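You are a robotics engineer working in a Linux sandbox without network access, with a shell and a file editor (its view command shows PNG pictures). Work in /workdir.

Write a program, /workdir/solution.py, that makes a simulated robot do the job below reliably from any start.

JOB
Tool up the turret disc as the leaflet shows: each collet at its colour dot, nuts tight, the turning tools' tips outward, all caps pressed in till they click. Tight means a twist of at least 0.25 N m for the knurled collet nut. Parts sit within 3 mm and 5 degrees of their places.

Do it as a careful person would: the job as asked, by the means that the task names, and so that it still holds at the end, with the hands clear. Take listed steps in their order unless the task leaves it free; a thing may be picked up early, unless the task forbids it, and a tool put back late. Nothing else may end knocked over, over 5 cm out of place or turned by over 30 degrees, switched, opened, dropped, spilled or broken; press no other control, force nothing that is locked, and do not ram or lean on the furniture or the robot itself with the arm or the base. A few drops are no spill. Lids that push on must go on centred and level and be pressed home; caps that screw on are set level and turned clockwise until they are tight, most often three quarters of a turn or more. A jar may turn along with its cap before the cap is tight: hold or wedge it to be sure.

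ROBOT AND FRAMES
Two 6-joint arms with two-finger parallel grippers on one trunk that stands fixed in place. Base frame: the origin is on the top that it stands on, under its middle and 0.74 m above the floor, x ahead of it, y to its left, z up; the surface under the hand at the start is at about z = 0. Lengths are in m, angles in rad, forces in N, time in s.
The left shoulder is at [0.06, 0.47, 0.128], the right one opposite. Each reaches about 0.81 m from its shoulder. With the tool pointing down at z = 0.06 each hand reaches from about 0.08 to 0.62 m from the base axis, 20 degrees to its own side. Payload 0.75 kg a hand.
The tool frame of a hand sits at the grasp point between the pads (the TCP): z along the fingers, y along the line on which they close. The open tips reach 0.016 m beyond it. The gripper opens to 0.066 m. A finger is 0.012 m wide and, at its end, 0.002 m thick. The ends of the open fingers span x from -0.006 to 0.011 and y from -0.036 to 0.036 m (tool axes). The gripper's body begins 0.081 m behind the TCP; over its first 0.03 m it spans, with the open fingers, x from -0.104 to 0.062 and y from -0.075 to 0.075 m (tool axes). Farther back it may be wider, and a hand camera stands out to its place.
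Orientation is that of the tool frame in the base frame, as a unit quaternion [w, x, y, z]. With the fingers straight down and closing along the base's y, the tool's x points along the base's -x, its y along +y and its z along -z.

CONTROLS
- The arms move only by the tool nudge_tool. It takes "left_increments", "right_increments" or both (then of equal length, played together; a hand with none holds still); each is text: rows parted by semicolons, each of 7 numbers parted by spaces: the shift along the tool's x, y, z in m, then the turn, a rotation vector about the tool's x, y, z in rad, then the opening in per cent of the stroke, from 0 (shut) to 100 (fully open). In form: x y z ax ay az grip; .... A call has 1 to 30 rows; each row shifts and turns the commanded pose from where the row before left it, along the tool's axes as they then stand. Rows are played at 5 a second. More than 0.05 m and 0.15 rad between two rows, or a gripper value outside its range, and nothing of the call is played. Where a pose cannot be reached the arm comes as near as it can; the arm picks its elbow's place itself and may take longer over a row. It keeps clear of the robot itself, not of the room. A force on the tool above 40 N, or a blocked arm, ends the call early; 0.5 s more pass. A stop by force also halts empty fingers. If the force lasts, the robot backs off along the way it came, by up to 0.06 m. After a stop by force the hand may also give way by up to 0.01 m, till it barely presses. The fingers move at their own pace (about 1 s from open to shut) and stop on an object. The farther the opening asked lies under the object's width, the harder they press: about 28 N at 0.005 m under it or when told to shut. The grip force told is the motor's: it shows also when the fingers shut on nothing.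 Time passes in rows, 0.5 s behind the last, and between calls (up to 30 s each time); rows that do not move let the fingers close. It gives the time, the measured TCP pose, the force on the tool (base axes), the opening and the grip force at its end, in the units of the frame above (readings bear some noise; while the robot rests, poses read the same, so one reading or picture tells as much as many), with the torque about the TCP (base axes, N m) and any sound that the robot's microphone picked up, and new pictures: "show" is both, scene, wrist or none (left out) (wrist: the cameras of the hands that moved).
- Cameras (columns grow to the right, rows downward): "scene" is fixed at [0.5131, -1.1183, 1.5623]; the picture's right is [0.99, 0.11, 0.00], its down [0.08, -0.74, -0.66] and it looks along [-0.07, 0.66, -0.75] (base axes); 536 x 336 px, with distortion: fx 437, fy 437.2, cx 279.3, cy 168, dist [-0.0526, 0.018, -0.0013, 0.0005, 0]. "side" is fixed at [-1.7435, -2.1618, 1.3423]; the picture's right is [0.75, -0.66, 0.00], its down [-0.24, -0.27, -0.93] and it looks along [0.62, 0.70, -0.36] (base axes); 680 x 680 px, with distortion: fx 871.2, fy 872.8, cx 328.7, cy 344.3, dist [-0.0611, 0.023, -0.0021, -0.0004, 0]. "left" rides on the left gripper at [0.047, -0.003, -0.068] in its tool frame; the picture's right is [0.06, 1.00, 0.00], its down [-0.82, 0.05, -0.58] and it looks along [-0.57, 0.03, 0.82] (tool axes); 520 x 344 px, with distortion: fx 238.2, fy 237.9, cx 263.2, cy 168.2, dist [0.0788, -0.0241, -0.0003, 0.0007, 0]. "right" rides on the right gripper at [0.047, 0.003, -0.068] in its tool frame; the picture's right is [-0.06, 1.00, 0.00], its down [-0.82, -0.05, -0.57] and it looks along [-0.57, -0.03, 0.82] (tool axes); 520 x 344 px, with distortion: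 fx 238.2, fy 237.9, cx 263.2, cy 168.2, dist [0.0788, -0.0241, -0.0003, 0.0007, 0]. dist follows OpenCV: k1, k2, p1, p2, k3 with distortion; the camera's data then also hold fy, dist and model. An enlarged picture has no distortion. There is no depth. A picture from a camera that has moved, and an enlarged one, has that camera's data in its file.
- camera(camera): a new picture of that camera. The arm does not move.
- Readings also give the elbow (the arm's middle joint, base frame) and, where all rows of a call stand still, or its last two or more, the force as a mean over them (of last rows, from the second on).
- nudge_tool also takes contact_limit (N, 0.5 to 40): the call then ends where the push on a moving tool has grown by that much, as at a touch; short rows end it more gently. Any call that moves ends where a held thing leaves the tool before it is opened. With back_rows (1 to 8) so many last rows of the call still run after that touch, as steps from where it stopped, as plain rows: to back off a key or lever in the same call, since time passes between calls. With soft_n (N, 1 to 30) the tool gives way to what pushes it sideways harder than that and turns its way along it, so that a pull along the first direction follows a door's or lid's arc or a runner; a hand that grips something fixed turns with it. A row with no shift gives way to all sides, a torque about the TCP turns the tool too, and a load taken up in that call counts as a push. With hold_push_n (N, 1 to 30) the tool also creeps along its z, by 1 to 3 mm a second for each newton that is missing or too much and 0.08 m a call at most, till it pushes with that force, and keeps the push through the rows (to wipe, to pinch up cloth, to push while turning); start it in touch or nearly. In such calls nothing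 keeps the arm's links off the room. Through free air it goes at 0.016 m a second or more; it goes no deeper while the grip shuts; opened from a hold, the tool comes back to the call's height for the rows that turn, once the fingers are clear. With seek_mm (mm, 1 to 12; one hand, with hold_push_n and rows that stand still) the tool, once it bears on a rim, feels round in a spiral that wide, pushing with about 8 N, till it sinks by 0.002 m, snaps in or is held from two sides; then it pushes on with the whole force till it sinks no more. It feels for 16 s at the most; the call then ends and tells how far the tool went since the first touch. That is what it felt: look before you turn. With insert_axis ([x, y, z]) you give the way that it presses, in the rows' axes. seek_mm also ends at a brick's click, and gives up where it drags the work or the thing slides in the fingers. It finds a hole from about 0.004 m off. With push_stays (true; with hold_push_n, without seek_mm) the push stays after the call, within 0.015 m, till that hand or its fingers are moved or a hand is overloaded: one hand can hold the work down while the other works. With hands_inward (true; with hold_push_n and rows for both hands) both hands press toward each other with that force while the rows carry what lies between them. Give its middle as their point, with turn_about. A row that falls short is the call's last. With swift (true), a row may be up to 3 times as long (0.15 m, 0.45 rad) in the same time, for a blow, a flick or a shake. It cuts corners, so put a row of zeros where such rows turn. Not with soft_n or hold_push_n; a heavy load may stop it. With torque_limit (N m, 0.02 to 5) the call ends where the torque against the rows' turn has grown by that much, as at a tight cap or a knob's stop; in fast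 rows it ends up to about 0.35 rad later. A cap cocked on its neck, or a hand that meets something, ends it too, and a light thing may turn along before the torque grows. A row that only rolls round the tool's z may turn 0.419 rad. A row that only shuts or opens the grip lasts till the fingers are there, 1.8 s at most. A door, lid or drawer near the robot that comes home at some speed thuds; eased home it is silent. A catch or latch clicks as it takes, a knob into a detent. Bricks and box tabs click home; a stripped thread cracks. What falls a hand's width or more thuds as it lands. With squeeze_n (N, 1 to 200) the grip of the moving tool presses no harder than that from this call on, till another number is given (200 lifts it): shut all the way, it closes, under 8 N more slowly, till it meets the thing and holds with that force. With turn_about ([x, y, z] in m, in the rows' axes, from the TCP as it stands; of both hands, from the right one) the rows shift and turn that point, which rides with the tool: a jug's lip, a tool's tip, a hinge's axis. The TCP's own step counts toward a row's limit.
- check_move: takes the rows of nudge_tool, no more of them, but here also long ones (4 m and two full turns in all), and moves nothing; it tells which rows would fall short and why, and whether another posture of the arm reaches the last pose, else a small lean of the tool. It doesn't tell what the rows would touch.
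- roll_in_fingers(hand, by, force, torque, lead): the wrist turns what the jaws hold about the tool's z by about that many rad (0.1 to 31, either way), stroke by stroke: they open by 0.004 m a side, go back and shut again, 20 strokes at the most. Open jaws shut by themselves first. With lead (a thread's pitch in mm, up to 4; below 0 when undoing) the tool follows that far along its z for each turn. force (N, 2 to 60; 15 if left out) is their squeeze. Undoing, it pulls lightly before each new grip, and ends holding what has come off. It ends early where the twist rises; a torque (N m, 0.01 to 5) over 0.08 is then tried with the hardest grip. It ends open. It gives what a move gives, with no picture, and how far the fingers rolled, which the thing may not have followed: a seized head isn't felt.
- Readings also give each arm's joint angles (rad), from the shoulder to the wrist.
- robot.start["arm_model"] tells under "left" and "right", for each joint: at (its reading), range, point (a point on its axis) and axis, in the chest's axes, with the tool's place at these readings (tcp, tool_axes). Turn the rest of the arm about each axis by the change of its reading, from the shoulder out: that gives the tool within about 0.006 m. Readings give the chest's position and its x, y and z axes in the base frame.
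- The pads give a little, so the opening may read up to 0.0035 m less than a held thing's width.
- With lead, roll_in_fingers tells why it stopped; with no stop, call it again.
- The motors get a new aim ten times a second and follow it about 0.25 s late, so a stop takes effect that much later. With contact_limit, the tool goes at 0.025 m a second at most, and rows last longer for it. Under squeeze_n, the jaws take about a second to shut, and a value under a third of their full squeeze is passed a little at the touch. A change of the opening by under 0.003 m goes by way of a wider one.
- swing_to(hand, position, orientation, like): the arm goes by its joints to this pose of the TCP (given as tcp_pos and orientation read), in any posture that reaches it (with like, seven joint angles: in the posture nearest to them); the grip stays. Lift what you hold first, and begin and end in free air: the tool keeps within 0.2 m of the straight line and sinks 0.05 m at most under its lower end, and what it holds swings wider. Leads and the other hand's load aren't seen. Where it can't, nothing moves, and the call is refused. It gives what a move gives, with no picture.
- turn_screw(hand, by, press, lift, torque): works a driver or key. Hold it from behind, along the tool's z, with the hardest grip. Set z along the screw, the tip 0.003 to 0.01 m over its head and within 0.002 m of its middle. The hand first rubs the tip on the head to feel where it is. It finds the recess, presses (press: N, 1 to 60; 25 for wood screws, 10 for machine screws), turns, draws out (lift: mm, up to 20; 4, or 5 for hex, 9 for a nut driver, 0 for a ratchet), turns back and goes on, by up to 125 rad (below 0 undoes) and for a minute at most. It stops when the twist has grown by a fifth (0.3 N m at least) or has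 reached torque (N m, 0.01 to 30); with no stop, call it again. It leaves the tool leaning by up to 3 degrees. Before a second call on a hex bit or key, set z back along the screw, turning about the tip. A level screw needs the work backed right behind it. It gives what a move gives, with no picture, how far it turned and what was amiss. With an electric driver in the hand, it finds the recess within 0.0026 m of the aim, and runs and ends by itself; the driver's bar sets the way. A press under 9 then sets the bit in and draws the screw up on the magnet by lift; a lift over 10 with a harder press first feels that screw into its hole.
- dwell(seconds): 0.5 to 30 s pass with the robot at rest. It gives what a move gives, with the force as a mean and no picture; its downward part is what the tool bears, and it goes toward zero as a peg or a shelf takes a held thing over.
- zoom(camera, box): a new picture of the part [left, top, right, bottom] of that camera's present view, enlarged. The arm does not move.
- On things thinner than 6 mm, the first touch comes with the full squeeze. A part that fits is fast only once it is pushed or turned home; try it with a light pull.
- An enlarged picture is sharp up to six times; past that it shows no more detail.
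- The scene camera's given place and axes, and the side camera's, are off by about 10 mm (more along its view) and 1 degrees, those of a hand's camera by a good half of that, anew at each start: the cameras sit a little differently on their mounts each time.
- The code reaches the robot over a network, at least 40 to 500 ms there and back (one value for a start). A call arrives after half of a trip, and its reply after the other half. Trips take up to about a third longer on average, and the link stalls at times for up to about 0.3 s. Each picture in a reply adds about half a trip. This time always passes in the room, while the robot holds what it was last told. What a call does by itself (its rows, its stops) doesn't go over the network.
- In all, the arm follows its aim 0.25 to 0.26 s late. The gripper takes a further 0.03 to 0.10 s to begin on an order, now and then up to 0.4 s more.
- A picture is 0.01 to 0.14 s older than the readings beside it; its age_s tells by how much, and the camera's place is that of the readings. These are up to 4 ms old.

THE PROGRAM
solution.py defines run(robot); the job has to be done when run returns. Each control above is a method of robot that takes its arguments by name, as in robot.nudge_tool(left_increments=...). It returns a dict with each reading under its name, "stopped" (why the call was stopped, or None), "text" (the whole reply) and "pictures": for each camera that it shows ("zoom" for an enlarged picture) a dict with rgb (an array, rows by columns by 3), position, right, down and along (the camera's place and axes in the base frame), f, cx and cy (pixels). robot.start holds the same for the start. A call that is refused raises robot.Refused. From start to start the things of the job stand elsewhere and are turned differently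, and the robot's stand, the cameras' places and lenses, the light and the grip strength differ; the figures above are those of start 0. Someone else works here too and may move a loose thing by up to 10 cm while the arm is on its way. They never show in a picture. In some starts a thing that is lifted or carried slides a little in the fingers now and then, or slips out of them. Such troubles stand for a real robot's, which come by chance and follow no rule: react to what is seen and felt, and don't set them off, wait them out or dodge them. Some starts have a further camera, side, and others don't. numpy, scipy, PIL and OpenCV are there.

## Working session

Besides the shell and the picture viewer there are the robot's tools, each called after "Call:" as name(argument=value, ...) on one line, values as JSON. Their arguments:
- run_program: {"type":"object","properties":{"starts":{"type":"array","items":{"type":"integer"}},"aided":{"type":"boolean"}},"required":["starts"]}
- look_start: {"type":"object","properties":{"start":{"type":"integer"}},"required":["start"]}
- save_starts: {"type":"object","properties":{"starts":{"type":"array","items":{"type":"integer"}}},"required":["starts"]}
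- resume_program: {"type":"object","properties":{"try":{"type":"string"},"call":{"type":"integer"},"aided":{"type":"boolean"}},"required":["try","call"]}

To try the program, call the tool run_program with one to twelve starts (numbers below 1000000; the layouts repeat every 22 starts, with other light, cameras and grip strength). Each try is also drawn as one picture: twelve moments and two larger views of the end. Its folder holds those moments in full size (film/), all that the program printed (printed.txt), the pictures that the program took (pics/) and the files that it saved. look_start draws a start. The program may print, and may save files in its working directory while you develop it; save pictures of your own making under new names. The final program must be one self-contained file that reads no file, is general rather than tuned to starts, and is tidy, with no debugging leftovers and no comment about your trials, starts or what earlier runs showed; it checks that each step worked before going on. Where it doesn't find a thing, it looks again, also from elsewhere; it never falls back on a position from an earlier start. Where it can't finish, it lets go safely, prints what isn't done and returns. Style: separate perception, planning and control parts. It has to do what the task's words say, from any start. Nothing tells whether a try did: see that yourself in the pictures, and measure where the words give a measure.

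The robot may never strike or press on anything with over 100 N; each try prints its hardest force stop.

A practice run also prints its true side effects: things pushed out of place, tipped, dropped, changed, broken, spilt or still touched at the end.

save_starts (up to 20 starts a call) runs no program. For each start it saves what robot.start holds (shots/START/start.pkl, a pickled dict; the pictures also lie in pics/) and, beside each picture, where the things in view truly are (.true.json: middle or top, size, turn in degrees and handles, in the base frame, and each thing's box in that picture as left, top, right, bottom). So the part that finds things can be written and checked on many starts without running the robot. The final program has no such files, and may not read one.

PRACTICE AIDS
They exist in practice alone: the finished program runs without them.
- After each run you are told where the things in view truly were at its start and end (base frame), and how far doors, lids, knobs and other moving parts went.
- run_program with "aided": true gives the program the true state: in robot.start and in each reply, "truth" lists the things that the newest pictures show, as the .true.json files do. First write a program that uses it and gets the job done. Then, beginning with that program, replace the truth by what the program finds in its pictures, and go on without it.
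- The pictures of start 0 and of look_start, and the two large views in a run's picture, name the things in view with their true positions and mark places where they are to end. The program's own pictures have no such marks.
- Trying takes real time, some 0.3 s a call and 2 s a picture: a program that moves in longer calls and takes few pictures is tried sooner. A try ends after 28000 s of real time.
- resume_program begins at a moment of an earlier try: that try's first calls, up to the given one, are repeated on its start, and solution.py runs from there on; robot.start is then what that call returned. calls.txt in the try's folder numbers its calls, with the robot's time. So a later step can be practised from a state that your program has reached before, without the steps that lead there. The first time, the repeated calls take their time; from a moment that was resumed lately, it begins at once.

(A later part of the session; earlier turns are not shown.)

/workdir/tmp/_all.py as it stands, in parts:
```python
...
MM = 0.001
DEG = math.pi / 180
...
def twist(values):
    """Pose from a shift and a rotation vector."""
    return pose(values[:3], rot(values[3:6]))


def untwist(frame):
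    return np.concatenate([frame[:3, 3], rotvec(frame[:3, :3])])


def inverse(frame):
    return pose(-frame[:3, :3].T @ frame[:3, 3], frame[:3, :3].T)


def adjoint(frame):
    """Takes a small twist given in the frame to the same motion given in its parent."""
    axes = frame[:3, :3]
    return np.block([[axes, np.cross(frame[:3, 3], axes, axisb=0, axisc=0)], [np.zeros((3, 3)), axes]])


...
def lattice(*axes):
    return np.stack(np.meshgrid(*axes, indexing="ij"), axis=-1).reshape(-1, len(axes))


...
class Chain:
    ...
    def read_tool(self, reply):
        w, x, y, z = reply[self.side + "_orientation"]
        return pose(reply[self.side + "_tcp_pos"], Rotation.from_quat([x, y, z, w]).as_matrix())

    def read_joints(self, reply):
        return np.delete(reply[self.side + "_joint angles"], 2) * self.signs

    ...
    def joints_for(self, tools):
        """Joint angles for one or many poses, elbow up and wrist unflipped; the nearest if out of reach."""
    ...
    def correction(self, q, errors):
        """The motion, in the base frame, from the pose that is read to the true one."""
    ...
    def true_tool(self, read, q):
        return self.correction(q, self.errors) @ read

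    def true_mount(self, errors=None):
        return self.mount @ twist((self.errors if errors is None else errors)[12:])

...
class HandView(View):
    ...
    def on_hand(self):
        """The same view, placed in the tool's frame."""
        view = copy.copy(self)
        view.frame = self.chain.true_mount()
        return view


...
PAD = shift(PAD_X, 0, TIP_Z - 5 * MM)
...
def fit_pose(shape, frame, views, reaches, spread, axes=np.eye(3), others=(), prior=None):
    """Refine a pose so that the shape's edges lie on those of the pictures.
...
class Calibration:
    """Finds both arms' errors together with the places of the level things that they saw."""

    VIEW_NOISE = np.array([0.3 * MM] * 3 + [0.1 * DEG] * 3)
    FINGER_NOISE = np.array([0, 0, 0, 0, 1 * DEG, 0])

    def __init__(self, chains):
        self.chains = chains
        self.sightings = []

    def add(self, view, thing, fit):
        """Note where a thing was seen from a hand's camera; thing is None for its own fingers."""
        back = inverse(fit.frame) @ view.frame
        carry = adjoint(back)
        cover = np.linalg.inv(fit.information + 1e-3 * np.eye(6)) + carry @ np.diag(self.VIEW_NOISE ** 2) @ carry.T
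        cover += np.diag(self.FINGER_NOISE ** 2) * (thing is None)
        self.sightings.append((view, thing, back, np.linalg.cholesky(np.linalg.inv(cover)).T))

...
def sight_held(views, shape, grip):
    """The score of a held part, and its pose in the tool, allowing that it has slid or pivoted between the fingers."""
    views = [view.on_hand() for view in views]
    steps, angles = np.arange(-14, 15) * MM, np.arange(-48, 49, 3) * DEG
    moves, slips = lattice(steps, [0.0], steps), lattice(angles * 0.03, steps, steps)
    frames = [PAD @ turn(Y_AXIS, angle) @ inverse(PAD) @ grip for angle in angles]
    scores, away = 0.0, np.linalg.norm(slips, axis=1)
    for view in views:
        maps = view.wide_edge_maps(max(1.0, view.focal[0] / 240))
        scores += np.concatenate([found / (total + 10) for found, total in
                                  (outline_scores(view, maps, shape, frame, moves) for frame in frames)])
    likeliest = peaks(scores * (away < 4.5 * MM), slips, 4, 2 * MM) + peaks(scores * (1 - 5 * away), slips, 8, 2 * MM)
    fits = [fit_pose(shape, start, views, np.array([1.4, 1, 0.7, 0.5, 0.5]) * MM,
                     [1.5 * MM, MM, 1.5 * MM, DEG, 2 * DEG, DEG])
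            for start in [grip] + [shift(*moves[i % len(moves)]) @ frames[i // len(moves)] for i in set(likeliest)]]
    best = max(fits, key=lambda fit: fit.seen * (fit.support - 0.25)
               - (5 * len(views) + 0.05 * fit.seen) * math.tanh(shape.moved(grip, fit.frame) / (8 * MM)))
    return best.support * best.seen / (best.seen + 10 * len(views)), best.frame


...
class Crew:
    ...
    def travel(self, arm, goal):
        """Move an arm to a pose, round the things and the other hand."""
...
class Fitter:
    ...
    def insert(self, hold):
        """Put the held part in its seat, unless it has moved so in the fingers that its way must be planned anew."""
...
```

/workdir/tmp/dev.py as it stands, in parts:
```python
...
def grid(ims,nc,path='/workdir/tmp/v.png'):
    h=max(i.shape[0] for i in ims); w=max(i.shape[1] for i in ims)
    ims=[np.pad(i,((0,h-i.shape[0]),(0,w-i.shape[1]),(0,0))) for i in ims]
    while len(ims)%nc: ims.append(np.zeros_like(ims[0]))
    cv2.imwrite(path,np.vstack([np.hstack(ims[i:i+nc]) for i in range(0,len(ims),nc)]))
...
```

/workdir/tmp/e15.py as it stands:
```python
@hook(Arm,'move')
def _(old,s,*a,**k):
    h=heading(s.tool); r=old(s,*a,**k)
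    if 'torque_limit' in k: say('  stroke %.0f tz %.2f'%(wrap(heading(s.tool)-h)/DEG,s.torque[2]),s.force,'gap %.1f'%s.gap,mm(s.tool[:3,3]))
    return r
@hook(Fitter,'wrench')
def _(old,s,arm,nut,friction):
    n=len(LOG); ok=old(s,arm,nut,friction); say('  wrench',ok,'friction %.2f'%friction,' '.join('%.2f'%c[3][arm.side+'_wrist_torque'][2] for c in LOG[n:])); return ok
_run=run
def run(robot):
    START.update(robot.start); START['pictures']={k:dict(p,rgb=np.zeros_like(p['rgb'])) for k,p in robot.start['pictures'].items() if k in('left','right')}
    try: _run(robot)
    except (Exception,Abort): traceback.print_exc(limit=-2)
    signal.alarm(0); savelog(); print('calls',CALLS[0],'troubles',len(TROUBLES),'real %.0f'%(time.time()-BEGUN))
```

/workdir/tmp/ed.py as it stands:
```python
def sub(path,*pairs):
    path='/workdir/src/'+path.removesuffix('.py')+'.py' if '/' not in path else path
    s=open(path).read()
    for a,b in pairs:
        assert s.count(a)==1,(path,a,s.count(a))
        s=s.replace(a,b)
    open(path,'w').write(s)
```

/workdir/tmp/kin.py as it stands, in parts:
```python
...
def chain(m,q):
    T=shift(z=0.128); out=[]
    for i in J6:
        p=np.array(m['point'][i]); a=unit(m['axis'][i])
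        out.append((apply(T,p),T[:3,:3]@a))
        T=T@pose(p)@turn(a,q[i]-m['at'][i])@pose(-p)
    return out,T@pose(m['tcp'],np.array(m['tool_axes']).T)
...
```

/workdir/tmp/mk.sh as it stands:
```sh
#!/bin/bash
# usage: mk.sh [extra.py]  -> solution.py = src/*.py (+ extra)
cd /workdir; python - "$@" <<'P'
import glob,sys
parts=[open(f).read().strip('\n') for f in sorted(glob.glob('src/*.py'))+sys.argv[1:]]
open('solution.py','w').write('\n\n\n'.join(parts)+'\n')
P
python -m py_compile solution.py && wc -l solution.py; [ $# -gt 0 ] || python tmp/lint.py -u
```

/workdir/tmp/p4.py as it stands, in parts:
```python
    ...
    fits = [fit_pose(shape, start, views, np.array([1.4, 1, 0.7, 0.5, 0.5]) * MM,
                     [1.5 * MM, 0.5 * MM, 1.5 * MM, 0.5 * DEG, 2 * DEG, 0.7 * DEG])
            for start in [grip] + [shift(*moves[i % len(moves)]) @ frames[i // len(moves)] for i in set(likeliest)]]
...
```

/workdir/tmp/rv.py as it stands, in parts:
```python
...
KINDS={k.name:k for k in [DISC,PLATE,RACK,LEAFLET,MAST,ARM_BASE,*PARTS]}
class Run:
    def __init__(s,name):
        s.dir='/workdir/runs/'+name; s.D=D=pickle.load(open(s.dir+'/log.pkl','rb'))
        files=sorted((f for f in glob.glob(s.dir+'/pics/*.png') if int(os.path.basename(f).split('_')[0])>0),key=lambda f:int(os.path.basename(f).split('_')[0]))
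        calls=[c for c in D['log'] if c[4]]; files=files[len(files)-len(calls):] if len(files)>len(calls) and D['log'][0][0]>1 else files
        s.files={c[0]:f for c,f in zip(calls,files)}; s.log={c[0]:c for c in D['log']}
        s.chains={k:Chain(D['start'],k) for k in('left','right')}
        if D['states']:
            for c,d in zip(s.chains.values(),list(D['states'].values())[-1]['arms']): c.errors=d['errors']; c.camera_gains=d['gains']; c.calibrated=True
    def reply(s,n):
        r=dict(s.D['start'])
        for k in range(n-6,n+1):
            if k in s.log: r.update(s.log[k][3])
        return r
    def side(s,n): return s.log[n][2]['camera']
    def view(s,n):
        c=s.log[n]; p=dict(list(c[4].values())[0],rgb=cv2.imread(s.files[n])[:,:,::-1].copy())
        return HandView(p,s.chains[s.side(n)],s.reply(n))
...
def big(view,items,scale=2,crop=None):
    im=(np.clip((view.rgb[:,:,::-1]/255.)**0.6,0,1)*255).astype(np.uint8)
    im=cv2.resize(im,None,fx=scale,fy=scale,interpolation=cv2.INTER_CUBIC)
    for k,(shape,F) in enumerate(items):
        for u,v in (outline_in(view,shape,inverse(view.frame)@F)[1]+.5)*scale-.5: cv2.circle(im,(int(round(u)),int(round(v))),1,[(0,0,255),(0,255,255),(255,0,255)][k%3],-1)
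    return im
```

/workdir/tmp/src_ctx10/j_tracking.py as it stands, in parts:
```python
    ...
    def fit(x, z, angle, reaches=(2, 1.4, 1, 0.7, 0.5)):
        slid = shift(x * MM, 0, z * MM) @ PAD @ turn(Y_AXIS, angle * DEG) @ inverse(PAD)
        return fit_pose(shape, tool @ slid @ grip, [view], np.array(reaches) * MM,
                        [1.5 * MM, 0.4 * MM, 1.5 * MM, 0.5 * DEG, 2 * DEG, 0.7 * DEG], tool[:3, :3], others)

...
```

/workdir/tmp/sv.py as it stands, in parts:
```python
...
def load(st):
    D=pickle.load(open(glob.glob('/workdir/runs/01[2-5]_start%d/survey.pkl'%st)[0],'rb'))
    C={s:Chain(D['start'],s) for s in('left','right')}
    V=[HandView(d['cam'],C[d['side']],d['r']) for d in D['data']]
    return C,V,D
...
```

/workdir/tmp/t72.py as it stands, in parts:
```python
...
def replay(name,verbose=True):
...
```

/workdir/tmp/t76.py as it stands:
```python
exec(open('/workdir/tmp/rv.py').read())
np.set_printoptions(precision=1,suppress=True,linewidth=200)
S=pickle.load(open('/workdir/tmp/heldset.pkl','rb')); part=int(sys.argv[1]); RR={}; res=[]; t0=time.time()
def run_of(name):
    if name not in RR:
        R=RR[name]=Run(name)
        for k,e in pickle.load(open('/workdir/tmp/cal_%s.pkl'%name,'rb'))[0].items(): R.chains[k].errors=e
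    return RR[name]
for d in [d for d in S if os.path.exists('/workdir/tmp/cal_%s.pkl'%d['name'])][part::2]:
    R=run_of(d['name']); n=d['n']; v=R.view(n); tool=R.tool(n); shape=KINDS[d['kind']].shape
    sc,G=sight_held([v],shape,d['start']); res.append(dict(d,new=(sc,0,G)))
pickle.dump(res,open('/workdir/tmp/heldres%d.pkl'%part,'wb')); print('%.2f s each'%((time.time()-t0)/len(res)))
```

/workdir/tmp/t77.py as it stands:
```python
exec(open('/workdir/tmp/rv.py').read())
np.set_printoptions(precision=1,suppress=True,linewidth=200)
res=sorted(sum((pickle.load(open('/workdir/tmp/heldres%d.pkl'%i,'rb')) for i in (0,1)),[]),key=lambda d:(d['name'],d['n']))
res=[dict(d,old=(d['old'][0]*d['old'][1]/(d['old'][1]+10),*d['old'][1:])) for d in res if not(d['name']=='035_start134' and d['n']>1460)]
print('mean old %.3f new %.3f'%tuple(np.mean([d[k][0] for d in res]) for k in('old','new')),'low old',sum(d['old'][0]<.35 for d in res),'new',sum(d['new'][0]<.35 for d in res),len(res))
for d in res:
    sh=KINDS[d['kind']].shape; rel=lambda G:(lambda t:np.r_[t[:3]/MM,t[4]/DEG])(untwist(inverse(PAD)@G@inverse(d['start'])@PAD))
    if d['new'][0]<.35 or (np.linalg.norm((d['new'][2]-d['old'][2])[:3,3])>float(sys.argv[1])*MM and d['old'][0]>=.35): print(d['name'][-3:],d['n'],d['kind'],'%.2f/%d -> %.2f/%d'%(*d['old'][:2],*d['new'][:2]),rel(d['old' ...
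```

```bash
cd /workdir; cat > tmp/t90.py <<'E'
exec(open('/workdir/tmp/rv.py').read())
np.set_printoptions(precision=1,suppress=True,linewidth=200)
res={(d['name'][-3:],d['n']):d for i in(0,1) for d in pickle.load(open('/workdir/tmp/heldres%d.pkl'%i,'rb'))}
rng=np.random.default_rng(0); ims=[]
for a in sys.argv[1:]:
    k,n=a.split(':'); n=int(n); d=res[k,n]; R=Run(d['name'])
    for s,e in pickle.load(open('/workdir/tmp/cal_%s.pkl'%d['name'],'rb'))[0].items(): R.chains[s].errors=e
    v=R.view(n).on_hand(); sh=KINDS[d['kind']].shape
    fits=[fit_pose(sh,PAD@twist(rng.normal(size=6)*[1.5*MM,1.5*MM,1.5*MM,2*DEG,2*DEG,DEG])@inverse(PAD)@d['start'],[v],np.array([1.4,1,.7,.5,.5])*MM,[2*MM,2*MM,2*MM,3*DEG,3*DEG,3*DEG]) for _ in range(200)]
    fits.sort(key=lambda f:-f.support)
    for f in fits[:12:4]: print(a,'%.2f'%f.support,(lambda t:np.r_[t[:3]/MM,t[3:]/DEG])(untwist(inverse(PAD)@f.frame@inverse(d['start'])@PAD)))
    ims.append(big(v,[(sh,fits[0].frame)],1.25))
    print(R.chains[v.chain.side].errors[12:]/np.r_[[MM]*3,[DEG]*3])
grid(ims,3)
E
python tmp/t90.py 144:278 144:318 144:400
```

```text
144:278 0.58 [-0.5  0.9 -0.7 -0.   0.3 -0.7]
144:278 0.54 [-0.5  0.8 -0.7 -0.   0.3 -0.8]
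144:278 0.36 [-0.4  0.9 -0.9 -0.2 -1.4 -0.7]
[-3.7  6.4 11.2  0.   0.2  0.1]
144:318 0.52 [ 1.3  0.8  0.3  1.3  2.5 -1.2]
144:318 0.37 [0.3 1.6 0.9 0.  1.3 0.7]
144:318 0.34 [-0.4  1.3  1.1  0.6  0.4 -0.9]
[-3.7  6.4 11.2  0.   0.2  0.1]
144:400 0.35 [-0.5  1.2 -0.6  0.  -0.8 -0.9]
144:400 0.29 [-0.1  0.9 -0.6  0.6  0.1 -1.8]
144:400 0.28 [ 0.6  1.   1.4 -0.1  2.8 -1.1]
[-3.7  6.4 11.2  0.   0.2  0.1]
```

View /workdir/tmp/v.png

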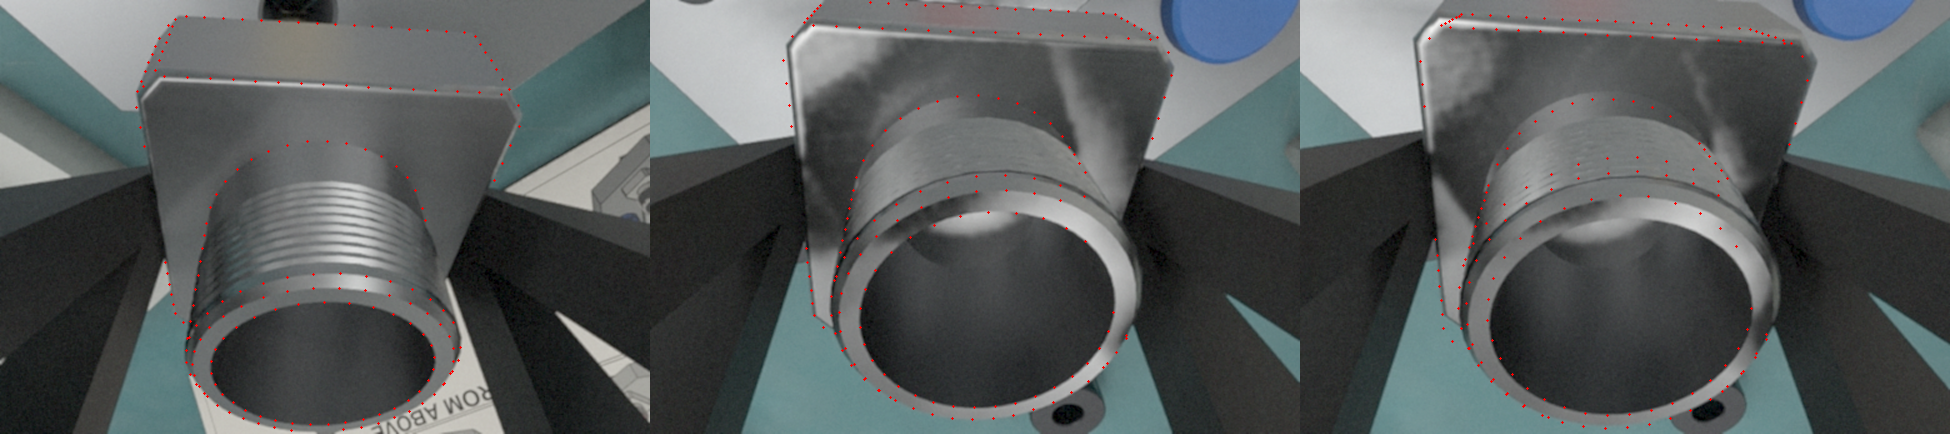

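```bash
cd /workdir; cat tmp/t85.py; cat tmp/t72.py | head -40; ls tmp/cal_*
```

```text
exec(open('/workdir/tmp/t72.py').read().split("if __name__")[0])
old=Calibration.add
def add(s,view,thing,fit):
    if thing is None: print('   fingers',view.chain.side[0],'%.2f'%fit.support,end='')
    old(s,view,thing,fit)
Calibration.add=add
for name in sys.argv[1:]:
    print(name[-3:],end=''); R,S,views,final=replay(name); chis={'left':[],'right':[]}
    for s in S.calibration.sightings:
        v,th,back,root=s; m=Calibration.misfit(s,np.r_[v.chain.errors,[*th.frame[:3,3],heading(th.frame)] if th else []]); chis[v.chain.side].append(int(m@m))
    print('',chis,[c.errors[15:]/DEG for c in R.chains.values()],S.disc.frame[:3,3]*1000)
    pickle.dump(({k:c.errors for k,c in R.chains.items()},S.disc.frame),open('/workdir/tmp/cal_%s.pkl'%name,'wb'))
exec(open('/workdir/tmp/rv.py').read())
np.set_printoptions(precision=1,suppress=True,linewidth=200)
def replay(name,verbose=True):
    R=Run(name); final={k:c.errors.copy() for k,c in R.chains.items()}
    for c in R.chains.values(): c.errors=np.zeros(18); c.calibrated=False; c.camera_gains=np.ones(3,np.float32)
    first=min([n for n in R.files if R.log[n][1]=='zoom'])
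    ns=[n for n in sorted(R.files) if n<first and R.log[n][1]=='camera']; sides=[R.side(n)[0] for n in ns]
    runs=[list(g) for k,g in itertools.groupby(ns,key=R.side)]
    W=World(R.chains.values()); S=Survey(W,list(R.chains.values()))
    views=[R.view(n) for n in runs[0]+runs[1]]
    for c in R.chains.values(): S.learn_camera([v for v in views if v.chain is c])
    S.find_disc(views); views+=[R.view(n) for n in runs[2]+runs[3][:6]]; S.find_disc(views); S.refine(views)
    return R,S,views,final
if __name__=='__main__':
  for name in sys.argv[1:]:
    R,S,views,final=replay(name); print(name,S.disc.frame[:3,3]*1000)
    for k,c in R.chains.items(): print('  ',c.errors[:6]/DEG,c.errors[6:12]/DEG,c.errors[12:15]/MM,c.errors[15:]/DEG,'same' if np.allclose(c.errors,final[k],atol=2e-3) else 'DIFF')
    for s in S.calibration.sightings:
        v,th,back,root=s; vals=np.r_[v.chain.errors,[*th.frame[:3,3],heading(th.frame)] if th else []]
        m=Calibration.misfit(s,vals); raw=np.linalg.solve(root,m); print('    ',v.chain.side[0],'disc' if th else 'fing','chi %.0f'%(m@m),raw[:3]/MM,raw[3:]/DEG,v.joints/DEG)
tmp/cal_035_start134.pkl
tmp/cal_035_start136.pkl
tmp/cal_035_start137.pkl
tmp/cal_035_start138.pkl
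tmp/cal_037_start139.pkl
tmp/cal_037_start140.pkl
tmp/cal_037_start141.pkl
tmp/cal_037_start142.pkl
tmp/cal_037_start143.pkl
tmp/cal_037_start144.pkl
tmp/cal_037_start145.pkl
tmp/cal_037_start146.pkl
```

```bash
cd /workdir; cat > tmp/t91.py <<'E'
exec(open('/workdir/tmp/t72.py').read().split("if __name__")[0])
res=[d for i in(0,1) for d in pickle.load(open('/workdir/tmp/heldres%d.pkl'%i,'rb'))]
for name in sys.argv[1:]:
    R,S,views,final=replay(name); out=[]
    pickle.dump([(s[0].chain.side,s[0].read_frame,s[0].joints,s[1] is None,s[2],s[3]) for s in S.calibration.sightings],open('/workdir/tmp/sights_%s.pkl'%name,'wb'))
    for v,th,back,root in S.calibration.sightings:
        if th is None:
            ys=[untwist(inverse(PAD)@d['new'][2]@inverse(d['start'])@PAD)[[1,3,5]]/[MM,DEG,DEG] for d in res if d['name']==name and d['new'][0]>.45 and R.side(d['n'])==v.chain.side]
            t=untwist(inverse(PAD)@v.chain.true_mount()@inverse(back)@PAD)
            cov=adjoint(inverse(PAD))@np.linalg.inv(root.T@root)@adjoint(inverse(PAD)).T
            print(name[-3:],v.chain.side[0],'fingers at',np.r_[t[:3]/MM,t[3:]/DEG],'sd',np.sqrt(np.diag(cov))/np.r_[[MM]*3,[DEG]*3],'held',len(ys),np.median(ys,axis=0) if ys else '')
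E
python tmp/t91.py 035_start134 035_start136 035_start137 035_start138 037_start139 037_start140 > tmp/a.txt & python tmp/t91.py 037_start141 037_start142 037_start143 037_start144 037_start145 037_start146 > tmp/b.txt; wait; cat tmp/a.txt tmp/b.txt
```

```text
134 l fingers at [-0.2 -0.4  0.   0.6 -0.3  0.4] sd [0.4 0.4 0.4 0.2 1.  0.2] held 31 [-0.5  0.2 -0. ]
134 r fingers at [-0.3 -0.   0.1  0.4 -0.   0.2] sd [0.4 0.4 0.4 0.2 1.  0.2] held 9 [-0.2  0.1 -0.1]
136 l fingers at [ 0.  -0.3  0.   0.3  0.6  0.2] sd [0.4 0.3 0.4 0.2 1.  0.2] held 12 [-0.1  0.1  0. ]
136 r fingers at [-0.5 -0.   0.   0.5 -0.5  0.3] sd [0.4 0.3 0.4 0.2 1.  0.2] held 11 [-0.1 -0.1  0. ]
137 l fingers at [-0.3  0.2 -0.  -0.  -0.6 -0.1] sd [0.4 0.4 0.4 0.2 1.  0.2] held 28 [ 0.4  0.1 -0.2]
137 r fingers at [-0.3  0.3 -0.  -0.3 -0.1 -0.2] sd [0.4 0.3 0.4 0.2 1.  0.2] held 10 [0.4 0.  0. ]
138 l fingers at [-0.   0.   0.1 -0.4 -0.7 -0.3] sd [0.4 0.4 0.4 0.2 1.  0.2] held 13 [ 0.4  0.1 -0.1]
138 r fingers at [ 0.1  0.3  0.   0.  -0.2  0. ] sd [0.4 0.4 0.4 0.2 1.  0.2] held 13 [0.3 0.1 0. ]
139 l fingers at [-0.2  0.1  0.1 -0.4 -0.4 -0.3] sd [0.4 0.4 0.4 0.2 1.  0.2] held 20 [ 0.4 -0.   0. ]
139 r fingers at [-0.5 -0.5  0.   1.3 -0.1  0.6] sd [0.4 0.4 0.4 0.2 1.  0.2] held 11 [-0.6 -0.   0.1]
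140 l fingers at [-0.2 -0.1  0.1 -0.4 -0.1 -0.2] sd [0.4 0.4 0.4 0.3 1.  0.2] held 59 [ 0.2 -0.1  0. ]
140 r fingers at [-0.6  0.2  0.   0.2  0.   0. ] sd [0.4 0.3 0.4 0.2 1.  0.2] held 0 
141 l fingers at [-0.2  0.1  0.1 -0.1  1.  -0. ] sd [0.4 0.3 0.4 0.2 1.  0.2] held 0 
141 r fingers at [-0.1  0.2  0.   0.1  0.7  0. ] sd [0.4 0.3 0.4 0.2 1.  0.2] held 0 
142 l fingers at [-0.2  0.2 -0.  -0.1 -0.4 -0.1] sd [0.4 0.4 0.4 0.2 1.  0.2] held 15 [0.4 0.1 0. ]
142 r fingers at [-0.1  0.1 -0.  -0.  -0.6 -0. ] sd [0.4 0.4 0.4 0.2 1.  0.2] held 1 [ 0.1 -0.1 -0. ]
143 l fingers at [ 0.2 -0.1  0.1  0.4  0.3  0.2] sd [0.4 0.3 0.4 0.2 1.  0.2] held 11 [-0.1  0.2  0. ]
143 r fingers at [ 0.2 -0.2 -0.   1.1  0.   0.8] sd [0.4 0.3 0.4 0.2 1.  0.2] held 5 [-0.6 -0.  -0.1]
144 l fingers at [ 0.1  0.4  0.1 -0.8  1.6 -0.4] sd [0.4 0.3 0.4 0.2 1.  0.2] held 5 [ 0.8 -0.   0. ]
144 r fingers at [-0.1  0.1 -0.1  0.1 -0.7  0.1] sd [0.4 0.4 0.4 0.3 1.  0.3] held 0 
145 l fingers at [-0.  -0.4  0.1  0.3 -1.   0.2] sd [0.4 0.4 0.4 0.2 1.  0.2] held 0 
145 r fingers at [-0.  -0.  -0.   0.2 -0.1  0. ] sd [0.4 0.4 0.4 0.2 1.  0.2] held 0 
146 l fingers at [-0.2  0.2  0.  -0.4  0.1 -0.3] sd [0.4 0.4 0.4 0.2 1.  0.2] held 0 
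146 r fingers at [-0.2 -0.3  0.   1.  -0.2  0.7] sd [0.4 0.3 0.4 0.2 1.  0.2] held 0 
```

```bash
cd /workdir; cp tmp/j_old.py src/j_tracking.py; grep -n "read_frame\|true_camera\|true_mount(\w\|errors\[" src/*.py; python - <<'E'
import sys; sys.path.insert(0,'tmp')
from ed import sub
sub('b_kinematics',
("""    # Joint offsets, joint sag per N m, then the camera's shift and turn on its mount.""","""    # Joint offsets, joint sag per N m, the camera's shift and turn on its mount, and the hand's on the wrist."""),
("""0.5 * DEG, 0.5 * DEG, 0.5 * DEG])""","""0.7 * DEG, 0.7 * DEG, 0.7 * DEG]
                            + [0.3 * MM, 1.5 * MM, 0.3 * MM, 1 * DEG, 0.1 * DEG, 0.1 * DEG])"""),
("""    def true_tool(self, read, q):
        return self.correction(q, self.errors) @ read

    def true_mount(self, errors=None):
        return self.mount @ twist((self.errors if errors is None else errors)[12:])

    def true_camera(self, read, q, errors=None):
        errors = self.errors if errors is None else errors
        return self.correction(q, errors) @ read @ twist(errors[12:])
""","""    def true_tool(self, read, errors=None):
        errors = self.errors if errors is None else errors
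        return self.correction(self.joints_for(read), errors) @ read @ twist(errors[18:])

    def true_mount(self, errors=None):
        return self.mount @ twist((self.errors if errors is None else errors)[12:18])

    def true_camera(self, read, errors=None):
        return self.true_tool(read, errors) @ self.true_mount(errors)
"""),
("""            read = inverse(self.correction(self.joints_for(read), self.errors)) @ true
""","""            read = read @ inverse(self.true_tool(read)) @ true
"""),
("""        for _ in range(3):
            read = read @""","""        for _ in range(4):
            read = read @"""),
("""    def read_joints(self, reply):
        return np.delete(reply[self.side + "_joint angles"], 2) * self.signs

""",""))
E
sed -n 146,170p src/c_view.py; grep -n "read_joints\|\.joints\b" src/[c-o]*.py tmp/rv.py tmp/devlog.py tmp/e15.py; grep -n "true_tool" src/*.py tmp/rv.py
```

```text
src/b_kinematics.py:102:        for point, axis, angle in zip(points, axes, errors[:6] + errors[6:12] * torques):
src/b_kinematics.py:110:    def true_mount(self, errors=None):
src/b_kinematics.py:113:    def true_camera(self, read, q, errors=None):
src/b_kinematics.py:115:        return self.correction(q, errors) @ read @ twist(errors[12:])
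src/c_view.py:151:        self.read_frame = chain.read_tool(reply) @ chain.mount
src/c_view.py:157:        self.frame = self.chain.true_camera(self.read_frame, self.joints)
src/f_calibration.py:55:            return root @ untwist(back @ inverse(view.chain.true_mount(values)))
src/f_calibration.py:56:        camera = view.chain.true_camera(view.read_frame, view.joints, values[:-4])
    """A hand camera's picture, placed by the arm's calibration, with the fingers masked out."""

    def __init__(self, picture, chain, reply):
        super().__init__(picture)
        self.chain = chain
        self.read_frame = chain.read_tool(reply) @ chain.mount
        self.joints = chain.read_joints(reply)
        self.gap = reply[chain.side + "_finger_gap"]
        self.relocate()

    def relocate(self):
        self.frame = self.chain.true_camera(self.read_frame, self.joints)
        self.gains = self.chain.camera_gains
        fingers = self.paint([(finger_shape(round(self.gap / MM, 1)), self.frame @ inverse(self.chain.true_mount()))])
        margin = int(self.focal[0] / (110 if self.chain.calibrated else 22))
        self.blocked = cv2.dilate(fingers, np.ones((2 * margin + 1, 2 * margin + 1))) > 0
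        self.__dict__.pop("colours", None)

    def on_hand(self):
        """The same view, placed in the tool's frame."""
        view = copy.copy(self)
        view.frame = self.chain.true_mount()
        return view


src/c_view.py:152:        self.joints = chain.read_joints(reply)
src/c_view.py:157:        self.frame = self.chain.true_camera(self.read_frame, self.joints)
src/f_calibration.py:56:        camera = view.chain.true_camera(view.read_frame, view.joints, values[:-4])
src/m_lookout.py:50:        self.joints = self.chain.joints_for(self.tools)
src/m_lookout.py:73:        travel = 1 + 0.15 * np.abs(self.joints - self.chain.joints_for(tool)).max(axis=1)
src/b_kinematics.py:105:    def true_tool(self, read, errors=None):
src/b_kinematics.py:113:        return self.true_tool(read, errors) @ self.true_mount(errors)
src/b_kinematics.py:119:            read = read @ inverse(self.true_tool(read)) @ true
src/p_arm.py:71:        return self.chain.true_tool(self.reading, self.joints)
tmp/rv.py:22:        c=s.chains[side or s.side(n)]; r=c.read_tool(s.reply(n)); return c.true_tool(r,c.joints_for(r))
```

```bash
cd /workdir; python - <<'E'
import sys; sys.path.insert(0,'tmp')
from ed import sub
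sub('c_view',("""        self.read_frame = chain.read_tool(reply) @ chain.mount
        self.joints = chain.read_joints(reply)
""","""        self.reading = chain.read_tool(reply)
"""),("true_camera(self.read_frame, self.joints)","true_camera(self.reading)"))
sub('f_calibration',("true_camera(view.read_frame, view.joints, values[:-4])","true_camera(view.reading, values[:-4])"))
sub('p_arm',("true_tool(self.reading, self.joints)","true_tool(self.reading)"))
sub('tmp/rv.py',("c.true_tool(r,c.joints_for(r))","c.true_tool(r)"),("c.errors=d['errors'];","c.errors=np.r_[d['errors'],np.zeros(24-len(d['errors']))];"))
sub('tmp/t72.py',("np.zeros(18)","np.zeros(24)"))
sub('tmp/t85.py',("[c.errors[15:]/DEG for c in R.chains.values()]","[np.r_[c.errors[15:18]/DEG,c.errors[19]/MM,c.errors[21]/DEG] for c in R.chains.values()]"))
E
python tmp/t85.py 035_start134 035_start136 035_start137 035_start138 037_start139 037_start140 > tmp/a.txt & python tmp/t85.py 037_start141 037_start142 037_start143 037_start144 037_start145 037_start146 > tmp/b.txt; wait; cat tmp/a.txt tmp/b.txt | sed 's/fingers//g; s/array//g; s/, /,/g' | cut -c1-250;  (python tmp/t76.py 0 & python tmp/t76.py 1; wait; python tmp/t77.py 4 | grep -v ^140 > tmp/held_b.txt); head -1 tmp/held_b.txt; grep ^144 tmp/held_b.txt | head -8
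```

```text
134    l 0.80    r 0.92 {'left': [0,2,9,3,3,7,3,3],'right': [0,2,8,1,0,2,0,1,2,1]} [([ 0.5, 0.7,-0.1,-0.2, 0.6]),([0.7,0.4,0.4,0.3,0.3])] [365.5 152.8  59.6]
136    l 0.85    r 0.93 {'left': [0,0,0,4,0,0,1,2,2,2],'right': [0,6,2,3,1,2,2,2]} [([ 0.4, 0.5, 0.2,-0.2, 0.3]),([0.3,0.3,0.1,0.8,0.6])] [318.3 103.1  59.6]
137    l 0.85    r 0.94 {'left': [0,10,0,0,3,6,1,4,1],'right': [0,1,1,1,0,1,2,3,0,2,4]} [([-0.7,-0.3, 0.5, 0.6, 0.1]),([-0. ,-0.6, 0.1, 0.4,-0.3])] [369.4  46.7  59.8]
138    l 0.87    r 0.94 {'left': [0,3,4,2,3,17,0,3],'right': [0,1,0,3,1,0,2,0,1,1]} [([ 0.5,-0.3,-0.1,-0.5,-0.5]),([-0.3, 0.4,-0. , 0.7, 0. ])] [371.9   0.5  59.7]
139    l 0.88    r 0.91 {'left': [0,1,0,3,2,1,0,3],'right': [0,2,0,1,1,2,0,0]} [([ 0. ,-0.5, 0.3,-0.2,-0.4]),([0.4,1. ,0.3,0.8,1.4])] [367.4 150.1  59.7]
140    l 0.78    r 0.88 {'left': [0,1,0,3,0,1,0,1,2],'right': [1,1,2,3,3,4,1,2]} [([-0.2,-0.1,-0.1,-0.7,-0.4]),([ 0.3,-0.1, 0.5, 0.9, 0.2])] [375.1 149.2  59.6]
141    l 0.85    r 0.93 {'left': [1,6,2,1,1,2,1,0,2,0],'right': [0,1,1,4,1,1,1,2]} [([ 0.2, 0.3, 0.1,-0. ,-0.2]),([-0.1,-0. , 0.4, 0.9, 0.2])] [365.2 149.   59.8]
142    l 0.87    r 0.86 {'left': [0,0,0,3,0,0,0,1,1,1],'right': [0,1,4,2,0,0]} [([ 0. ,-0.2,-0.2, 0.3,-0.1]),([ 0.4,-0.1, 0.5, 0.4,-0. ])] [364.9 150.7  59.7]
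143    l 0.87    r 0.91 {'left': [0,2,4,9,6,4,10,3,4],'right': [1,1,2,0,1,2,3]} [([ 0. , 0.4,-0.4, 0.1, 0.4]),([-0.1, 1.5,-0.4, 0.7, 1.1])] [318.4  95.4  59.9]
144    l 0.80    r 0.80 {'left': [2,1,1,0,0,2,0],'right': [0,1,1,0,1,1,1,0,1]} [([ 0. ,-0.5,-0.1,-0.1,-0.8]),([-0.3, 0.1, 0.2, 0.4, 0.1])] [373.  149.3  59.8]
145    l 0.85    r 0.85 {'left': [1,3,23,4,14,5,1,2,5],'right': [0,2,2,1,0,1,3]} [([ 1.1, 0.8, 0.2,-0.7, 0.2]),([-0. , 0.3, 0.9, 0.3, 0.2])] [318.9  50.6  59.8]
146    l 0.88    r 0.90 {'left': [0,2,2,5,1,0,3,0],'right': [0,0,2,3,1,0,0,0,0,0]} [([-0.1,-0.4, 0.1,-0.1,-0.5]),([ 0.1, 1.3,-0.2, 0.2, 1. ])] [372.3 101.6  59.8]
0.31 s each
0.32 s each
mean old 0.536 new 0.551 low old 45 new 34 299
144 278 collet holder 0.53/195 -> 0.27/0 [-0.9  1.2 -0.2  0.2] [-0.3  0.3  0.2 -0.6] foot [ 0.  -0.8  0.6]
144 318 collet holder 0.19/176 -> 0.25/0 [ 0.2  1.8  0.5 -0.4] [1.  0.3 2.6 6.5] foot [ 5.8 -1.3  2. ]
144 336 collet holder 0.27/176 -> 0.24/0 [-0.2  2.1  0.3 -0.7] [1.  0.1 1.4 6.5] foot [ 6.5 -2.   1. ]
144 352 collet holder 0.28/176 -> 0.28/0 [-0.1  2.  -0.7 -0.3] [ 1.6  0.3  1.4 11.8] foot [10.6 -1.5  1.7]
144 367 collet holder 0.22/179 -> 0.29/0 [-0.4  2.1  0.6 -0.5] [ 1.8  0.4  2.1 12.1] foot [11.4 -1.6  1.2]
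144 385 collet holder 0.23/178 -> 0.29/0 [-0.1  2.1  0.3 -0.1] [1.3 0.3 1.7 9.1] foot [ 8.2 -1.8  1.5]
144 400 collet holder 0.34/179 -> 0.28/0 [-0.1  2.4 -0.8 -0.9] [1.2 0.3 1.5 8.5] foot [ 8.2 -2.3  2.4]
144 418 collet holder 0.21/185 -> 0.26/0 [ 0.1 -0.  -0.7 -0.1] [ 2.   0.4  2.  11.9] foot [10.6  0.3  2.7]
```

```bash
cd /workdir; sed -i 's/errors\[12:\]\/np/errors[12:18]\/np/; s/range(200)/range(400)/' tmp/t90.py; python tmp/t90.py 144:278 144:318 144:336 & python tmp/t90.py 143:295 143:486 139:335 > tmp/a.txt; wait; cat tmp/a.txt
```

```text
144:278 0.57 [-0.4  0.6 -0.8  0.7  0.3 -0.4]
144:278 0.47 [-0.5  0.5 -0.7  0.9  0.1  0.3]
144:278 0.42 [-0.7  0.8 -0.6  0.6 -0.   0.9]
[-3.   6.3 11.   0.  -0.5 -0.1]
144:318 0.54 [1.6 0.6 0.1 1.8 2.7 0.2]
144:318 0.47 [ 1.2  0.7  0.3  1.6  2.3 -1.5]
144:318 0.41 [0.8 0.5 0.4 2.  1.6 0. ]
[-3.   6.3 11.   0.  -0.5 -0.1]
144:336 0.42 [ 1.1  0.5 -0.6  1.7  3.1 -1.3]
144:336 0.34 [-0.2  0.5  0.2  1.9  2.4 -0.3]
144:336 0.33 [-0.3  0.6  0.2  1.7  2.3 -0. ]
[-3.   6.3 11.   0.  -0.5 -0.1]
143:295 0.47 [-0.7 -0.  -0.5  0.1  2.7 -0. ]
143:295 0.46 [-0.7  0.  -0.5 -0.   2.7 -0.3]
143:295 0.45 [-0.7  0.1 -0.4 -0.   2.7  0.1]
[ 2.6  0.5  3.8  0.   0.4 -0.4]
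143:486 0.60 [ 0.4  0.2  3.5 -0.9 -1.7 -0.1]
143:486 0.57 [ 0.4 -0.1  3.5  0.5 -1.7  0.1]
143:486 0.56 [ 0.4  0.2  3.5 -0.9 -1.7 -0.1]
[ 2.6  0.5  3.8  0.   0.4 -0.4]
139:335 0.61 [ 1.1  0.4  0.6 -0.3  0.   0.1]
139:335 0.61 [ 1.1  0.4  0.6 -0.3 -0.   0.1]
139:335 0.59 [ 1.   0.3  0.6 -0.3 -0.1 -0.5]
[ 0.3  1.6 -7.9  0.  -0.5  0.3]
```

```bash
cd /workdir; python - <<'E'
import sys; sys.path.insert(0,'tmp')
from ed import sub
sub('b_kinematics',
("""    # Joint offsets, joint sag per N m, the camera's shift and turn on its mount, and the hand's on the wrist.""","""    # Joint offsets, joint sag per N m, then the camera's shift and turn on its mount."""),
("""0.7 * DEG, 0.7 * DEG, 0.7 * DEG]
                            + [0.3 * MM, 1.5 * MM, 0.3 * MM, 1 * DEG, 0.1 * DEG, 0.1 * DEG])""","""0.5 * DEG, 0.5 * DEG, 0.5 * DEG])"""),
(""" @ read @ twist(errors[18:])""",""" @ read"""),("[12:18]","[12:]"),("range(4):\n            read","range(3):\n            read"))
sub('tmp/rv.py',("c.errors=np.r_[d['errors'],np.zeros(24-len(d['errors']))];","c.errors=d['errors'];"))
sub('tmp/t72.py',("np.zeros(24)","np.zeros(18)"))
sub('tmp/t85.py',("[np.r_[c.errors[15:18]/DEG,c.errors[19]/MM,c.errors[21]/DEG] for c in R.chains.values()]","[c.errors[15:]/DEG for c in R.chains.values()]"))
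sub('f_calibration',("""    FINGER_NOISE = np.array([0, 0, 0, 0, 1 * DEG, 0])
""","""    FINGER_NOISE = np.array([0.1 * MM] * 3 + [0.7 * DEG, 1 * DEG, 0.5 * DEG])
"""),("""        carry = adjoint(back)
        cover = np.linalg.inv(fit.information + 1e-3 * np.eye(6)) + carry @ np.diag(self.VIEW_NOISE ** 2) @ carry.T
        cover += np.diag(self.FINGER_NOISE ** 2) * (thing is None)
""","""        carry = adjoint(back) * self.VIEW_NOISE if thing else np.diag(self.FINGER_NOISE)
        cover = np.linalg.inv(fit.information + 1e-3 * np.eye(6)) + carry @ carry.T
"""))
sub('j_tracking',("""    steps, angles = np.arange(-14, 15) * MM, np.arange(-48, 49, 3) * DEG
    moves, slips = lattice(steps, [0.0], steps), lattice(angles * 0.03, steps, steps)
""","""    steps, angles = np.arange(-14, 15) * MM, np.arange(-48, 49, 3) * DEG
    moves, slips = lattice(steps, steps[13:16], steps), lattice(angles * 0.03, steps, 2.5 * steps[13:16], steps)
"""),("[1.5 * MM, 0.5 * MM, 1.5 * MM, 0.5 * DEG, 2 * DEG, 0.7 * DEG]","[1.5 * MM, 0.5 * MM, 1.5 * MM, 0.7 * DEG, 2 * DEG, 0.7 * DEG]"))
E
python tmp/t85.py 035_start134 035_start136 035_start137 035_start138 037_start139 037_start140 > tmp/a.txt & python tmp/t85.py 037_start141 037_start142 037_start143 037_start144 037_start145 037_start146 > tmp/b.txt; wait; cat tmp/a.txt tmp/b.txt | sed 's/fingers//g; s/array//g; s/, /,/g' | cut -c1-130;  (python tmp/t76.py 0 & python tmp/t76.py 1; wait; python tmp/t77.py 4 | grep -v ^140 > tmp/held_b.txt); head -1 tmp/held_b.txt; grep ^144 tmp/held_b.txt | head -8
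```

```text
134    l 0.80    r 0.92 {'left': [1,1,10,3,4,7,2,2],'right': [0,1,10,2,0,3,0,1,3,1]} [([ 0.5, 0.1,-0.3]),([0.6,0.2,0.1])] [365.5 1
136    l 0.85    r 0.93 {'left': [0,0,0,4,0,0,1,2,2,1],'right': [1,6,4,3,2,2,2,3]} [([0.4,0.2,0. ]),([ 0.2,-0.1,-0.1])] [318.2 103
137    l 0.85    r 0.94 {'left': [1,12,0,1,3,6,2,4,0],'right': [0,1,1,1,0,1,3,3,0,2,4]} [([-0.7,-0.1, 0.3]),([-0.1,-0.2, 0.1])] [3
138    l 0.87    r 0.94 {'left': [0,2,4,2,3,18,0,3],'right': [0,1,0,3,1,0,2,0,1,2]} [([0.5,0.1,0.1]),([-0.3, 0.4, 0.1])] [372.3   
139    l 0.88    r 0.91 {'left': [0,1,0,4,1,1,0,3],'right': [4,3,1,0,1,2,1]} [([-0. ,-0.1, 0.3]),([ 0.3,-0.1,-0.4])] [367.7 150.5 
140    l 0.78    r 0.88 {'left': [0,1,0,4,1,1,1,1,2],'right': [1,2,3,5,5,6,1,3]} [([-0.2, 0.1, 0. ]),([ 0.2,-0.2, 0.2])] [375.1 14
141    l 0.85    r 0.93 {'left': [1,9,3,1,1,2,0,1,2,1],'right': [0,1,1,8,2,0,1,1]} [([0.1,0.4,0.2]),([-0.2,-0. , 0.2])] [365.2 149
142    l 0.87    r 0.86 {'left': [0,0,0,4,0,0,0,1,1,1],'right': [0,1,4,2,0,0]} [([-0. ,-0.1,-0.1]),([0.4,0.1,0.3])] [365.  151.   
143    l 0.87    r 0.91 {'left': [0,1,4,9,5,4,10,3,3],'right': [4,1,1,0,0,4]} [([ 0. ,-0. ,-0.4]),([-0.1, 0.4,-0.5])] [318.9  95.4
144    l 0.80    r 0.80 {'left': [3,2,1,0,0,2,0],'right': [0,1,2,0,1,1,2,0,1]} [([-0. , 0.2, 0.3]),([-0.3, 0. , 0.1])] [373.1 149.
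145    l 0.85    r 0.85 {'left': [1,4,23,5,15,4,2,2,4],'right': [0,2,2,1,0,1,3]} [([1.2,0.5,0.1]),([-0. , 0.3, 0.6])] [319.3  50.6
146    l 0.88    r 0.90 {'left': [0,1,2,5,1,0,3,0],'right': [3,0,1,3,1,0,0,0,0]} [([-0.1, 0.1, 0.2]),([ 0.1, 0.2,-0.4])] [372.2 10
0.49 s each
0.48 s each
mean old 0.536 new 0.570 low old 45 new 17 299
144 336 collet holder 0.27/176 -> 0.33/0 [-0.2  2.1  0.3 -0.7] [-0.2  1.1  0.2  2.5] foot [ 2.4 -1.2 -0. ]
144 453 collet holder 0.24/122 -> 0.35/0 [-0.   0.4 -0.  -0. ] [ 1.4  1.1 12.  14. ] foot [10.2  1.1 13.3]
144 491 collet holder 0.24/127 -> 0.21/0 [-0.  -0.3 -0.  -0. ] [-0.1  1.1 -0.6 -0. ] foot [-0.1  1.4 -0.6]
144 493 collet holder 0.19/151 -> 0.17/0 [ 0.  -0.2 -0.2 -0.2] [-0.3 -0.   0.3 -0.2] foot [-0.3  0.3  0.6]
144 561 collet holder 0.26/121 -> 0.25/0 [-0.   1.3 -0.   0. ] [ 0.5 -0.2 -1.1  1.6] foot [ 1.1 -1.5 -1.4]
144 564 collet holder 0.27/124 -> 0.22/0 [ 1.2  1.3 -0.7  0.3] [ 0.4 -0.  -0.4  0.9] foot [-0.5 -1.3  0.2]
```

```bash
cd /workdir; cut -c1-130 tmp/held_b.txt | grep -v ^144 | tail -n +2; tmp/mk.sh | grep -v "unused local\|neighbors\|__str__"; cp -r src tmp/src_ctx12; tmp/mk.sh tmp/devlog.py tmp/e15.py
```

```text
134 681 spot drill 0.22/4 -> 0.31/0 [ 0.2 -0.   2.  -0.1] [-0.   0.1  2.9  3. ] foot [2.1 0.  2.3]
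134 837 reamer 0.46/38 -> 0.63/0 [ 0.  -0.6 -0.  -0. ] [-0.2  0.3 -1.5  9. ] foot [ 5.  -0.3  8. ]
134 839 reamer 0.44/44 -> 0.66/0 [ 0.5 -0.4 -0.3  0.7] [-4.1 -0.7  7.2  6.4] foot [-1.4 -0.9 13.7]
134 856 reamer 0.44/43 -> 0.65/0 [-1.5 -0.2 -0.  -0.1] [-1.  -0.1  2.5  6.8] foot [ 4.3 -0.7  9.8]
134 874 reamer 0.66/36 -> 0.66/0 [ 0.  -0.4 -0.  -0. ] [-3.4  0.2  1.8  2.3] foot [-2.   0.6  4. ]
134 876 reamer 0.57/40 -> 0.64/0 [ 0.3 -0.3 -2.7  0.3] [-1.9  0.6 -1.   3. ] foot [-0.5  0.7  4.4]
136 657 twist drill 0.24/6 -> 0.33/0 [ 1.5 -0.  -0.2  0.1] [-1.   0.  -0.1 -6.3] foot [-7.5 -0.  -3.2]
139 671 spot drill 0.38/10 -> 0.51/0 [-0.2  0.4 -2.   0.2] [-1.  -0.9  5.8 14.7] foot [10.9 -1.5 13.5]
139 699 spot drill 0.41/11 -> 0.55/0 [-0.7  0.3  1.7  0.6] [-2.6 -0.3 11.8 14.5] foot [ 8.8 -0.3 15.5]
139 790 twist drill 0.37/26 -> 0.52/0 [0.3 0.1 0.  0.8] [-3.5  0.2  1.3  4.2] foot [-2.  -0.4  3.7]
139 1391 threading tool 0.59/52 -> 0.59/0 [-0.8  1.   1.2 -0.3] [ 2.3  0.1 -2.2 -0.3] foot [ 3.1 -1.2 -3.3]
142 634 spot drill 0.27/7 -> 0.18/0 [ 0.5  1.5  0.4 -0.4] [ 0.1 -0.1  0.1 -0.1] foot [-0.2 -1.5 -0.1]
142 651 spot drill 0.50/41 -> 0.29/0 [-0.2  1.  -1.9  7.3] [ 2.2  0.3  0.  -6.2] foot [-8.3 -0.5 -4.6]
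142 667 spot drill 0.54/37 -> 0.30/0 [ 0.   0.8 -0.   0. ] [ 0.1  0.   0.  -0.3] foot [-0.1 -0.4 -0.1]
142 671 spot drill 0.44/29 -> 0.13/0 [-0.2  0.6 -1.9 -0.4] [ 0.2 -0.   0.   0.2] foot [ 1.  -0.6  2.2]
142 685 spot drill 0.50/33 -> 0.21/0 [1.4 0.8 0.  0.1] [-0.5  0.1 -0.2 -0.6] foot [-2.5 -0.7 -0.5]
142 718 spot drill 0.44/38 -> 0.27/0 [ 0.   2.   0.1 -0.8] [0.2 0.1 0.1 0.1] foot [ 0.9 -2.   0.3]
142 735 spot drill 0.25/5 -> 0.24/0 [ 1.9  0.1  0.5 -0.4] [ 0.3  0.  -0.1  0.9] foot [-0.6 -0.1 -0.1]
142 752 spot drill 0.46/25 -> 0.14/0 [0.1 2.3 0.3 0.1] [-0.3 -0.1 -0.1 -0.5] foot [-0.9 -2.  -0.5]
143 431 turning holder 0.35/167 -> 0.41/0 [ 0.8  0.4 -1.9  0.8] [ 0.6 -0.  -5.8 -1. ] foot [-2.1 -0.8 -3.5]
143 754 twist drill 0.49/17 -> 0.43/0 [ 0.5 -1.   0.4 -0.7] [-1.   0.   4.8  6.3] foot [4.7 1.2 7.6]
143 788 reamer 0.20/41 -> 0.16/0 [ 0.  -0.4  8.8  0. ] [-11.1  -1.   -0.  -42.1] foot [-34.5  -0.2 -19.3]
2874 solution.py
3009 solution.py
```

```bash
cd /workdir; python - <<'E'
import sys; sys.path.insert(0,'tmp')
from ed import sub
sub('r_handling',("""            self.crew.travel(arm, start)
        arm.grip, arm.sure, thing.frame = grip, score > self.HELD, arm.tool @ grip
""","""            self.crew.travel(arm, start)
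        arm.grip, arm.sure = grip if score > 0.8 * self.HELD else known, score > self.HELD
        thing.frame = arm.tool @ arm.grip
"""))
E
tmp/mk.sh | grep -v "unused local\|neighbors\|__str__"; tmp/mk.sh tmp/devlog.py tmp/e15.py
```

```text
2875 solution.py
3010 solution.py
```

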